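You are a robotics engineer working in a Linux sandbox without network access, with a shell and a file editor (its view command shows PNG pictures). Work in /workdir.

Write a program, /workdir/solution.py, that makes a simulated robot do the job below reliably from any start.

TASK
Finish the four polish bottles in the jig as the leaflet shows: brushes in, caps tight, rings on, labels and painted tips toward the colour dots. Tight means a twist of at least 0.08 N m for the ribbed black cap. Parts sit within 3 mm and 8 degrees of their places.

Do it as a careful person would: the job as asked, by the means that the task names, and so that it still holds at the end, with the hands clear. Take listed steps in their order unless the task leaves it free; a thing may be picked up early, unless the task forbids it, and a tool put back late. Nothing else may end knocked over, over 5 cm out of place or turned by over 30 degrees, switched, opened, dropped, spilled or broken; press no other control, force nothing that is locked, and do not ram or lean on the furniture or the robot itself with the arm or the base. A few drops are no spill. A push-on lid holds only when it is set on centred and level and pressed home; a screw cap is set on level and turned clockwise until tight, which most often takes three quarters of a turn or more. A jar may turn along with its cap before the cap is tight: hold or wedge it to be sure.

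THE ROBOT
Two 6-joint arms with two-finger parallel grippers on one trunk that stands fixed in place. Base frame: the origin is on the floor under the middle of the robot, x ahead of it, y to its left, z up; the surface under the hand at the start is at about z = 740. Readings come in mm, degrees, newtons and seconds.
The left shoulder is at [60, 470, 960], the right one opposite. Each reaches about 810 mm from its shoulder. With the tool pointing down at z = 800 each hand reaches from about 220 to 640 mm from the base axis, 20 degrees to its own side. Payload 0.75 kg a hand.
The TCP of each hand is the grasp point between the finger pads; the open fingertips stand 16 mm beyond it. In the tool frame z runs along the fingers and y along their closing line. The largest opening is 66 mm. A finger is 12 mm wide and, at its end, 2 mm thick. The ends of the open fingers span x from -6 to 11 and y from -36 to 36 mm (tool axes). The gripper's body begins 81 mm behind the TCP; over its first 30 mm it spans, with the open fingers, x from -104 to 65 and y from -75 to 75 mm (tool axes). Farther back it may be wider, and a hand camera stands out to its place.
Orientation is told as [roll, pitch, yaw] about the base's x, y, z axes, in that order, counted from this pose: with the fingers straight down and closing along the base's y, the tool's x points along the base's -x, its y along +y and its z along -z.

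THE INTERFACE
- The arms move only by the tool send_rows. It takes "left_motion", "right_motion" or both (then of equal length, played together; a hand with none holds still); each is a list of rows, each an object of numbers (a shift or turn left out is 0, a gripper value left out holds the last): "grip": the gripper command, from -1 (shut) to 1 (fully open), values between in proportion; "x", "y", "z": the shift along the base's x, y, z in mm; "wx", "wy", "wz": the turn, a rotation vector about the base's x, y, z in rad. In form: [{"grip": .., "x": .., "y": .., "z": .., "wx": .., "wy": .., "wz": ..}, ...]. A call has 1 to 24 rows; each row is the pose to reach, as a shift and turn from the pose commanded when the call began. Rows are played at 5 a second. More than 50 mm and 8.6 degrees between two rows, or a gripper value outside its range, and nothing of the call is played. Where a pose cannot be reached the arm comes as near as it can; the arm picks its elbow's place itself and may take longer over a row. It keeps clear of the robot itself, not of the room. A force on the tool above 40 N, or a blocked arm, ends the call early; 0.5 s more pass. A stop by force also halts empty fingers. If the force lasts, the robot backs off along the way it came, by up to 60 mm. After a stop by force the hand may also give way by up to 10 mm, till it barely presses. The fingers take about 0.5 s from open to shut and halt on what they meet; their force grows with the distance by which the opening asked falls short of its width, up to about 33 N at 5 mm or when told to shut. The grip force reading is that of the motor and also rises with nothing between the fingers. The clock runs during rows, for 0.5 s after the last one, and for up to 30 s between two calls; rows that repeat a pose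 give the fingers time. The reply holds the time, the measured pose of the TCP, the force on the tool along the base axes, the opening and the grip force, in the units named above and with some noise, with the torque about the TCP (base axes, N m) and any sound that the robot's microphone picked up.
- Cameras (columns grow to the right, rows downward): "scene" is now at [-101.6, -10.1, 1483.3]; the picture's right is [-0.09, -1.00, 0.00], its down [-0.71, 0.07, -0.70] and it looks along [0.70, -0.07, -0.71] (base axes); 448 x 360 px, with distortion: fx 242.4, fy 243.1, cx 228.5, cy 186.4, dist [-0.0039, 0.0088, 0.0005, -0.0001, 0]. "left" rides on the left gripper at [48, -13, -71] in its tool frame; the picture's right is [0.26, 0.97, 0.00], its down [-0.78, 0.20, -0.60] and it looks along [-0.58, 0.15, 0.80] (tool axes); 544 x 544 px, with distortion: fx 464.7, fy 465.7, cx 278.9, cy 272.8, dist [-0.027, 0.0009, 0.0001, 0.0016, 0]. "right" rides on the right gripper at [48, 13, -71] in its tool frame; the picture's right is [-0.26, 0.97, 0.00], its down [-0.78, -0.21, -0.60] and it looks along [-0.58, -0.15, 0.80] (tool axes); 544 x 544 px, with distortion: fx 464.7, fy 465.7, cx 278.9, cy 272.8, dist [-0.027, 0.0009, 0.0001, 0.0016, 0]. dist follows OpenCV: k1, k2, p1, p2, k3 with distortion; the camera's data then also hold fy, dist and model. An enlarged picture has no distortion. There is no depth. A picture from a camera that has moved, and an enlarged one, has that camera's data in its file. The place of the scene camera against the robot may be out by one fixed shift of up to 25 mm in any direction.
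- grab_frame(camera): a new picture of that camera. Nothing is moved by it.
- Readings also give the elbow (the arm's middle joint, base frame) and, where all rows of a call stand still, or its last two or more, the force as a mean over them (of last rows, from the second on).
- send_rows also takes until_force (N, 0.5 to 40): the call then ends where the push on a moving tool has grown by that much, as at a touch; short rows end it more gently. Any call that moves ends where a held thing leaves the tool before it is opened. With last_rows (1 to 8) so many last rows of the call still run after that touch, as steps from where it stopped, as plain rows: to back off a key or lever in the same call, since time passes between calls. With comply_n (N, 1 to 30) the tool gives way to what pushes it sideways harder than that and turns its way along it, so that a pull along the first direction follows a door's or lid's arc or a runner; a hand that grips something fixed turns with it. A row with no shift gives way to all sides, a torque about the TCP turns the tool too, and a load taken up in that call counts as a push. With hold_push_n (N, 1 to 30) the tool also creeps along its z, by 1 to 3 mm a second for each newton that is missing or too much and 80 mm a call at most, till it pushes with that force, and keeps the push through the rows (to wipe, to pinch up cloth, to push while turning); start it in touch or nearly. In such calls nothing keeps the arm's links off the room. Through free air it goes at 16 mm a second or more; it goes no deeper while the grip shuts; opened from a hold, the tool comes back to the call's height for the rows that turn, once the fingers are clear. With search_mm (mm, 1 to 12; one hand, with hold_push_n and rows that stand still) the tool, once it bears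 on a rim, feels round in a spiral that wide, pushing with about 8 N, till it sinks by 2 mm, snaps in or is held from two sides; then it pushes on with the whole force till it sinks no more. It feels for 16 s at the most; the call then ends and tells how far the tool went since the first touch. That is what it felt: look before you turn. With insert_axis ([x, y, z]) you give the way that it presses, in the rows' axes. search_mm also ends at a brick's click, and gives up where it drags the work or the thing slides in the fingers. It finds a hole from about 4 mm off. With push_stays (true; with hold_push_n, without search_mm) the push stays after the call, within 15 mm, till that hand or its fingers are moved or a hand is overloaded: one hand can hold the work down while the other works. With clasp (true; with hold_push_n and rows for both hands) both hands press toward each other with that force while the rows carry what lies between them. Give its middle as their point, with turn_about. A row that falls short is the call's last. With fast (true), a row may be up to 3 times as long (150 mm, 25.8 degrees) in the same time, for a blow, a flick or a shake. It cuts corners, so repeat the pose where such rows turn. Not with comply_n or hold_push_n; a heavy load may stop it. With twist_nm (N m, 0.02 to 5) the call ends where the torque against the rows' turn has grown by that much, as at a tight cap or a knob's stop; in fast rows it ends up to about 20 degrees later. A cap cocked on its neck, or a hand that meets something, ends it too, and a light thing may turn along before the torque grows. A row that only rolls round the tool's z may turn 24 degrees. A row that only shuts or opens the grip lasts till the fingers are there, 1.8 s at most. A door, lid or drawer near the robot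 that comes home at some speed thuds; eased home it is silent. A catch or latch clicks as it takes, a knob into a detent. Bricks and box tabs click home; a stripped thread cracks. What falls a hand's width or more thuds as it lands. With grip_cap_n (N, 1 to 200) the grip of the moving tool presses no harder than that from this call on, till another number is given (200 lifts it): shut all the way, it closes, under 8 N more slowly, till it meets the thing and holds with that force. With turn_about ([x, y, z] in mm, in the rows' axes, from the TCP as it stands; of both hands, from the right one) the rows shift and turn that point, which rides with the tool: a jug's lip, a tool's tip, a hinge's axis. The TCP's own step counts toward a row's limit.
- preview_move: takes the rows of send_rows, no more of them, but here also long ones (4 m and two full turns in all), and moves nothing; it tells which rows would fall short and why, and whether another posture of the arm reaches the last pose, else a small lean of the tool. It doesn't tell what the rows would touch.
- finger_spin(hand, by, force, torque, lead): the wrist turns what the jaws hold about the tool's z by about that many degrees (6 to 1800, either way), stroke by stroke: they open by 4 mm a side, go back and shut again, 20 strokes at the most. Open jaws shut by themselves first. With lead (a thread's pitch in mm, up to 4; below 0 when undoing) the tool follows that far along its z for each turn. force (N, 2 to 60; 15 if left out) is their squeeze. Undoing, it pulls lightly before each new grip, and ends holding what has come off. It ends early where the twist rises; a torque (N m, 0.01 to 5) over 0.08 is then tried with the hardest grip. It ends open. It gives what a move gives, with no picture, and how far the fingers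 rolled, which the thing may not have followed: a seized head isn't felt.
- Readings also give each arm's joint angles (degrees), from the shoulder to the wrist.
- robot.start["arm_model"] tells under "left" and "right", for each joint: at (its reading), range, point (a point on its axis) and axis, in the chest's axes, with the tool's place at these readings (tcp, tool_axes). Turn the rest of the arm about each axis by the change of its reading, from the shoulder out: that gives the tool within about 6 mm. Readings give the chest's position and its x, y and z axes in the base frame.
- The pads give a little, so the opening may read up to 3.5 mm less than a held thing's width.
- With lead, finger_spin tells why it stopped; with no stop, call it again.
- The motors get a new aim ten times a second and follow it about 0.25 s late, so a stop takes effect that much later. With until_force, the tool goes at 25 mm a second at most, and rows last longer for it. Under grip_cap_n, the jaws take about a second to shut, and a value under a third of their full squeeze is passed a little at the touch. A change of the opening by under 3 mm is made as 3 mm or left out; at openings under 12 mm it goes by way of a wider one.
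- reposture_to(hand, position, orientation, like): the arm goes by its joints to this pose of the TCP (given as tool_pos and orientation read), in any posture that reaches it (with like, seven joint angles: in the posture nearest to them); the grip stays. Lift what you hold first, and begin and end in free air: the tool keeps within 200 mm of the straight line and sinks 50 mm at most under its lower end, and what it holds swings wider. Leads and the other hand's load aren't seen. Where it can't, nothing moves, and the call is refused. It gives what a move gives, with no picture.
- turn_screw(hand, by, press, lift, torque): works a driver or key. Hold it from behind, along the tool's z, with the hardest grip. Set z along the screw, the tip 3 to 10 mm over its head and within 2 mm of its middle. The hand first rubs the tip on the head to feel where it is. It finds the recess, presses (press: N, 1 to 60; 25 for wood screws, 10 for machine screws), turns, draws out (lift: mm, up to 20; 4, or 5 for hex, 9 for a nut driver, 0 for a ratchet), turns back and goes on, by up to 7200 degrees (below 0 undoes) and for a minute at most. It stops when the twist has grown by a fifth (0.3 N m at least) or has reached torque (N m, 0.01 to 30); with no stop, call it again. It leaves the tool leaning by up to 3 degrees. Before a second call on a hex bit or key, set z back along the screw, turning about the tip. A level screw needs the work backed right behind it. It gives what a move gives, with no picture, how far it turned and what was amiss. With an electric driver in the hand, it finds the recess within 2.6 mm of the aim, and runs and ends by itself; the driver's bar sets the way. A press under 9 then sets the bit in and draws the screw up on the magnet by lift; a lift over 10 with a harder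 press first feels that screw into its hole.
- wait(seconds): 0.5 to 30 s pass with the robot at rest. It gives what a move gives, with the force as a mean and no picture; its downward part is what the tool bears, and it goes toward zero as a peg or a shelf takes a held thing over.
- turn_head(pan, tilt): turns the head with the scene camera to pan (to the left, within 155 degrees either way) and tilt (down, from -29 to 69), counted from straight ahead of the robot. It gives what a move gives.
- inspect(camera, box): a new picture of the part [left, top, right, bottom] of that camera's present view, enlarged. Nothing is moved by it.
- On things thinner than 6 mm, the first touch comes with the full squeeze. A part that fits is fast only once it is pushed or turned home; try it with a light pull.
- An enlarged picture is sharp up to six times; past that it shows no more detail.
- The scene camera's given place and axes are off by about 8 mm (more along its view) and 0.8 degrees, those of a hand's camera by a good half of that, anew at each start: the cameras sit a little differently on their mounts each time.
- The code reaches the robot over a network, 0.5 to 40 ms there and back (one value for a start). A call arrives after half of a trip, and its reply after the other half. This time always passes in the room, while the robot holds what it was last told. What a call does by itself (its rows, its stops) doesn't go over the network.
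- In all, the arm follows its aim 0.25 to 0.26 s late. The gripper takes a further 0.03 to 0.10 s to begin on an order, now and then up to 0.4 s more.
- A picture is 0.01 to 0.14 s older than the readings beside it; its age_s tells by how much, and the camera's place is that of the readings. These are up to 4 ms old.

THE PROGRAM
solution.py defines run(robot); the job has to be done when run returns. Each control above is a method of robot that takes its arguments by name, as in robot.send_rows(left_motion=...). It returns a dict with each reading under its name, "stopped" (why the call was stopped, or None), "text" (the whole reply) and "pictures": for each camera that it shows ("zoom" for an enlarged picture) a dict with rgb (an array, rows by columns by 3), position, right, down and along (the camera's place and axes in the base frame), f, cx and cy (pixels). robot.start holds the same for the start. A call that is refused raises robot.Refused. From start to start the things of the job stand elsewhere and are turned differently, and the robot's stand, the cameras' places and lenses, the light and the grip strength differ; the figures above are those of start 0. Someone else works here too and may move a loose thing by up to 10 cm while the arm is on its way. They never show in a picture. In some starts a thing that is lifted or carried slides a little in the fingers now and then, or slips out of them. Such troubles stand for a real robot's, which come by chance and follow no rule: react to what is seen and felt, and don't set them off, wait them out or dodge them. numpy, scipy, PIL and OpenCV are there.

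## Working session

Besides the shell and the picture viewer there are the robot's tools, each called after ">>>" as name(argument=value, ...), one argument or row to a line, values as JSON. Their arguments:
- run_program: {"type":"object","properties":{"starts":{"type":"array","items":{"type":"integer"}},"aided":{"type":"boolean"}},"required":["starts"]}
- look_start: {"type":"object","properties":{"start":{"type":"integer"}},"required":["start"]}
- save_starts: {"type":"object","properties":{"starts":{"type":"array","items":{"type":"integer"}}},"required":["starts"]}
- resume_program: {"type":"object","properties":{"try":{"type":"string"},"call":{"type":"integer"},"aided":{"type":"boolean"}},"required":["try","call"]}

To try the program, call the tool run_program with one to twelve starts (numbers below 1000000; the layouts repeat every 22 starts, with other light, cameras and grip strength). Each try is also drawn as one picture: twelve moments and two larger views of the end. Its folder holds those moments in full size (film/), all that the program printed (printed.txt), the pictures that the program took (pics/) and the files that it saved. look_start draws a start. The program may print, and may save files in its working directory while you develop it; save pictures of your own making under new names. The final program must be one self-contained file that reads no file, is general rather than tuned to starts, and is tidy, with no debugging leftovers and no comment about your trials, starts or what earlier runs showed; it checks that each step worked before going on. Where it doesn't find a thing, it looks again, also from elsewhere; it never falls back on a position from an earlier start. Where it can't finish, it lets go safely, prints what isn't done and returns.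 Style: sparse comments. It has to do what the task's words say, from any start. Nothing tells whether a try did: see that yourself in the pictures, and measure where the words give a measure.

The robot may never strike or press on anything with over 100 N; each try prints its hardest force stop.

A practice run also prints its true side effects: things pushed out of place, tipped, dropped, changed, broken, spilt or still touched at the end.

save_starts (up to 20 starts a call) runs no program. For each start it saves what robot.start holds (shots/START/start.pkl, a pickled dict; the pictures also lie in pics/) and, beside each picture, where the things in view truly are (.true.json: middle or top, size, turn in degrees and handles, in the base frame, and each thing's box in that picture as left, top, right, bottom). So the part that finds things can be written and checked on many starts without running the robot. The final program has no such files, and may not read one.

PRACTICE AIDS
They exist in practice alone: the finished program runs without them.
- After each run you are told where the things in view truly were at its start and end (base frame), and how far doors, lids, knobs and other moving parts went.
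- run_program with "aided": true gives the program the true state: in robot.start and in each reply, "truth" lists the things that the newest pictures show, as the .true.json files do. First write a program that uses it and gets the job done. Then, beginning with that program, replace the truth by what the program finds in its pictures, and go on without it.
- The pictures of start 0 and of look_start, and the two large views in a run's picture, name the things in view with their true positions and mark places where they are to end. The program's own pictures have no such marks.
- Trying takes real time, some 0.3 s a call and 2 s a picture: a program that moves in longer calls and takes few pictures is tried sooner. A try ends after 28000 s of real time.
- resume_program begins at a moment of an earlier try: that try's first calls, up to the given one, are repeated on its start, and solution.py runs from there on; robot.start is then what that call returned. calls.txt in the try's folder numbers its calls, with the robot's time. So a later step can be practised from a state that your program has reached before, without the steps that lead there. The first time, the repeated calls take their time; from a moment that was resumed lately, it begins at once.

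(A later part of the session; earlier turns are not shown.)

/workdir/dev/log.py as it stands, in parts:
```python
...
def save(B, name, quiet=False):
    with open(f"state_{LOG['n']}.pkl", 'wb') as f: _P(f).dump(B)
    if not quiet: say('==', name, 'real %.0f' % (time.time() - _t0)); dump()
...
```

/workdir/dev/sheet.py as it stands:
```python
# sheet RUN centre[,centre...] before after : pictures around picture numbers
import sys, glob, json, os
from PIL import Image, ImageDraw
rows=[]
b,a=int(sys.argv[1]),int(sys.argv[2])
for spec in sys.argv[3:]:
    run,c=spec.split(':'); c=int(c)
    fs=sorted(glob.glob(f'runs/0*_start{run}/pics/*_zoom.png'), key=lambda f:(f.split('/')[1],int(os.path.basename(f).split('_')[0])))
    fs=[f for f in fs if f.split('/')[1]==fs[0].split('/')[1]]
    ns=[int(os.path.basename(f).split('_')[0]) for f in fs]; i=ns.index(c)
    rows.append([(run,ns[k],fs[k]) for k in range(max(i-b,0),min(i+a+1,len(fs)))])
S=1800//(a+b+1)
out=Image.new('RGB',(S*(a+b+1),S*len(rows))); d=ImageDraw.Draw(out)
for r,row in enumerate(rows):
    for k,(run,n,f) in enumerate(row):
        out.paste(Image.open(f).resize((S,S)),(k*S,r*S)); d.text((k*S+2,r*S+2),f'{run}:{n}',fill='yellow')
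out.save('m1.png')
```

View /workdir/m2.png

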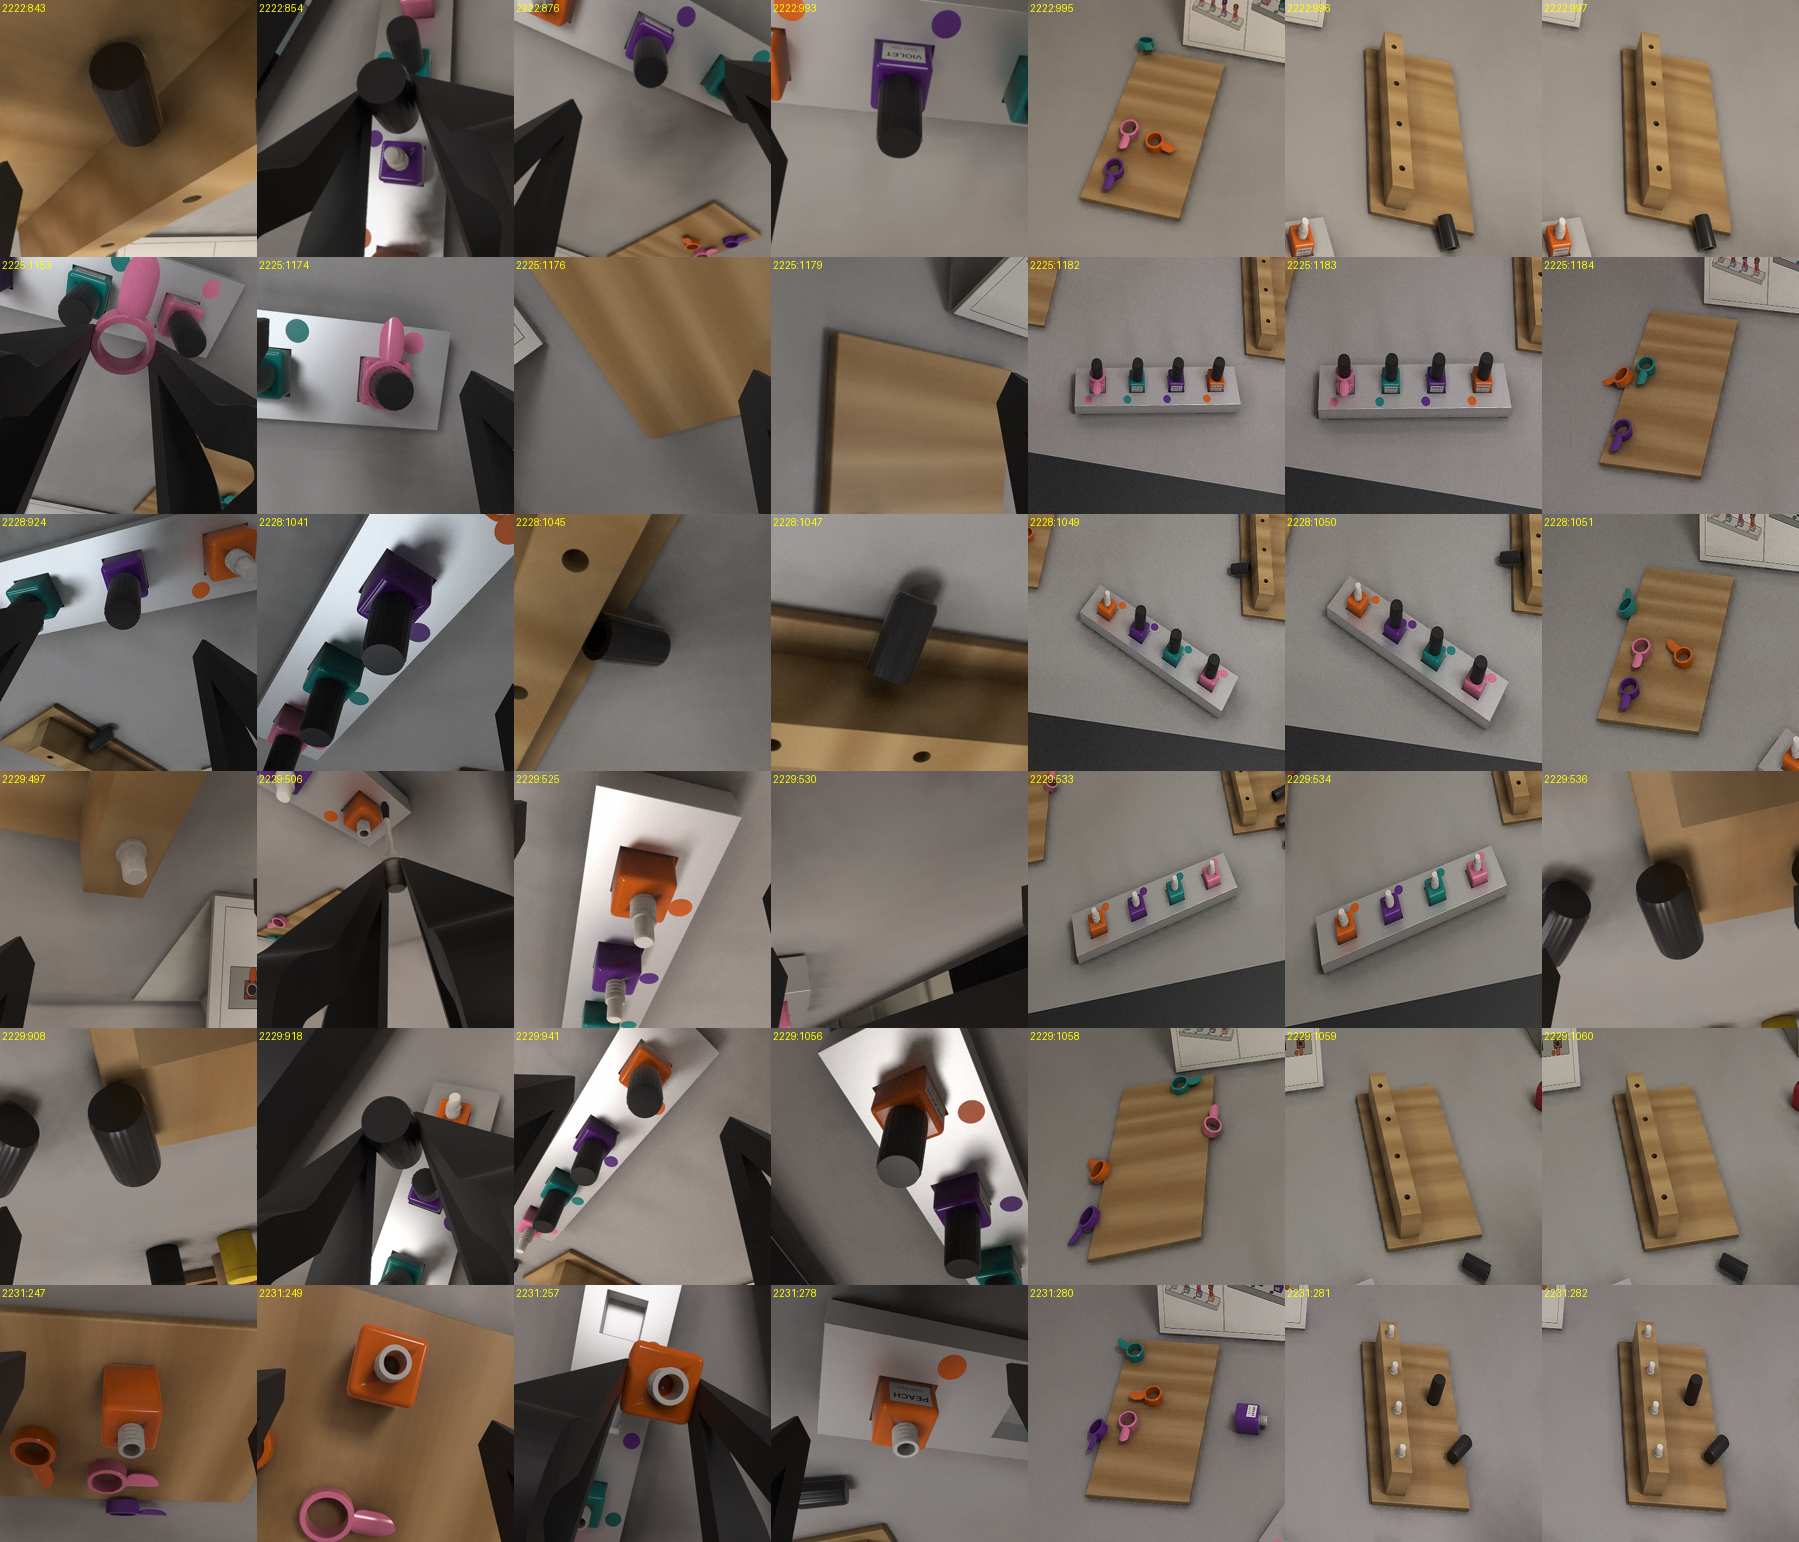

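View /workdir/m1.png

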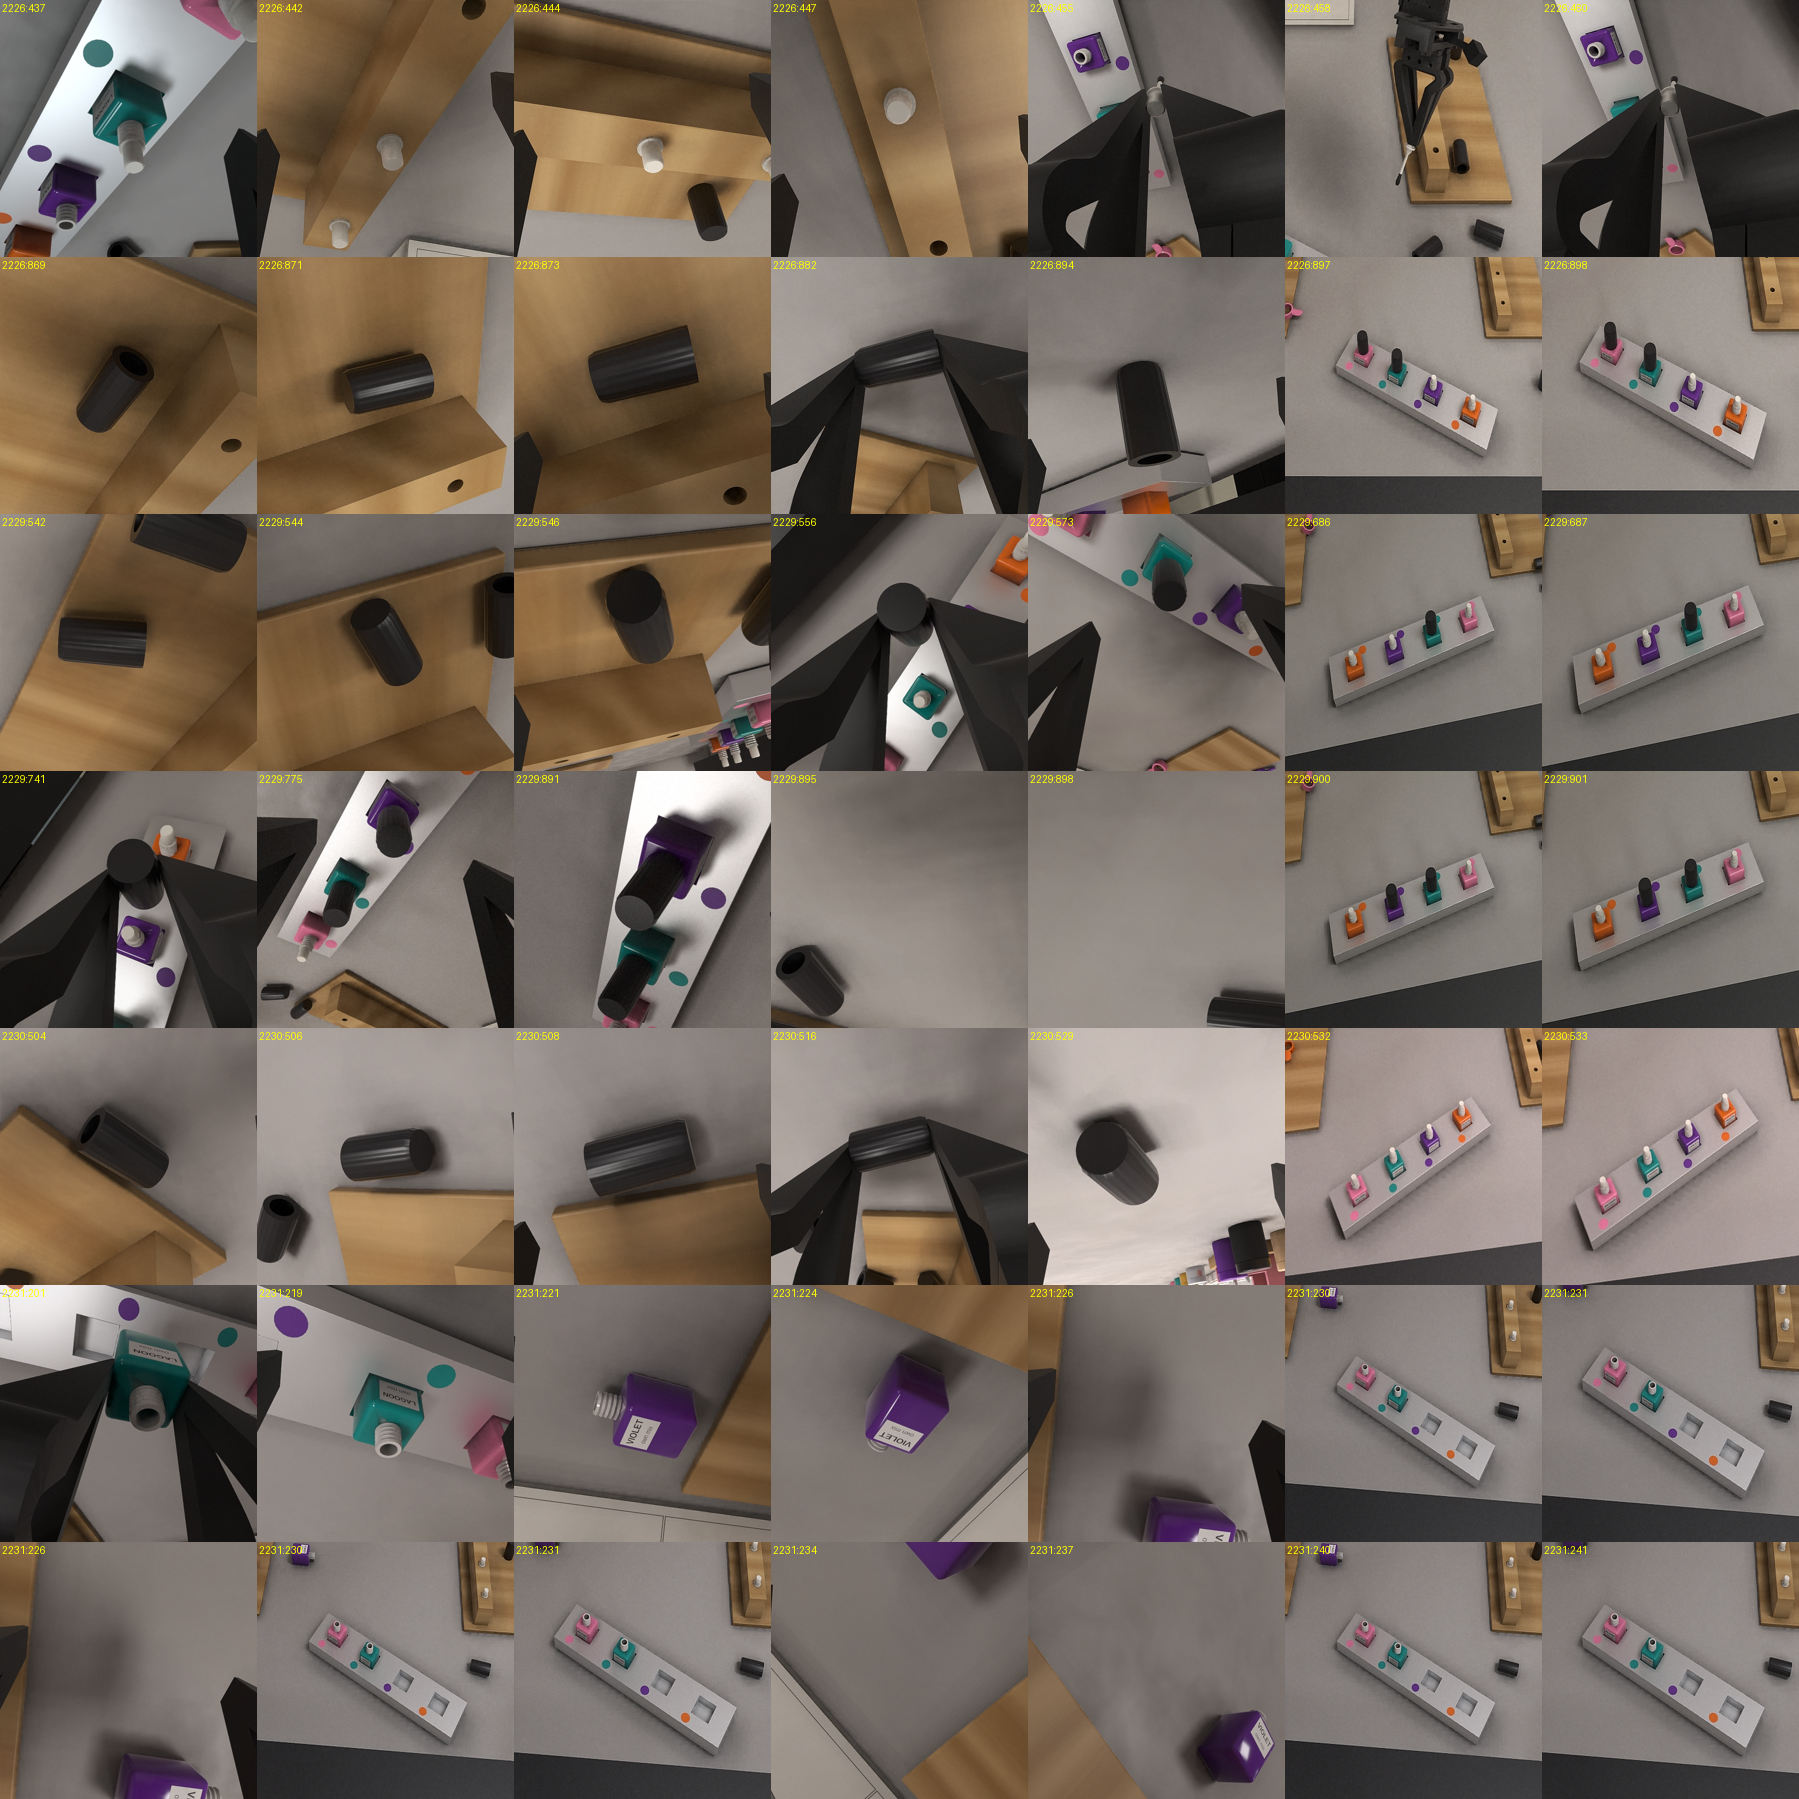

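```bash
cd /workdir && python3 - <<'E'
import glob,os
from PIL import Image, ImageDraw
S=225
out=Image.new('RGB',(S*8,S*6)); dr=ImageDraw.Draw(out)
for r,d in enumerate(sorted(glob.glob('runs/067_*'))):
    fs=sorted(glob.glob(d+'/pics/*_zoom.png'),key=lambda f:int(os.path.basename(f).split('_')[0]))
    ns=[int(os.path.basename(f).split('_')[0]) for f in fs]
    idx=[i for i in range(len(ns)-1) if ns[i+1]-ns[i]>85]
    print(d[-4:],[(ns[i],ns[i+1]-ns[i]) for i in idx])
    for k,i in enumerate(idx[:4]):
        x,y=S*(k+4*(r%2)),S*(r//2)
        out.paste(Image.open(fs[i-1]).resize((S,S)),(x,y)); dr.text((x+2,y+2),f'{d[-4:]}:{ns[i-1]}',fill='yellow')
out.save('m2.png')
E
python3 dev/sheet.py 6 2 2222:1357 2224:1315 2225:1327 2226:1464 2227:1318 2228:1369 2228:1456 2229:1291 2229:1396 2229:1442 2230:1396
```

```text
2220 [(501, 117), (693, 115), (848, 115), (1036, 118)]
2221 [(503, 118), (692, 119), (858, 114), (1014, 119), (1382, 92)]
2222 [(536, 116), (717, 118), (876, 117), (1051, 115)]
2223 [(585, 125), (767, 117), (946, 116), (1121, 117)]
2224 [(514, 120), (697, 126), (895, 116), (1049, 115)]
2225 [(531, 115), (705, 118), (865, 116), (1023, 114)]
2226 [(584, 115), (749, 116), (931, 114), (1128, 115)]
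2227 [(549, 128), (748, 118), (925, 115), (1090, 115)]
2228 [(580, 116), (772, 115), (924, 117), (1163, 118)]
2229 [(573, 113), (775, 116), (941, 115), (1136, 114)]
2230 [(605, 119), (776, 119), (967, 115), (1117, 119)]
2231 [(578, 115), (741, 116), (906, 115), (1059, 123)]
```

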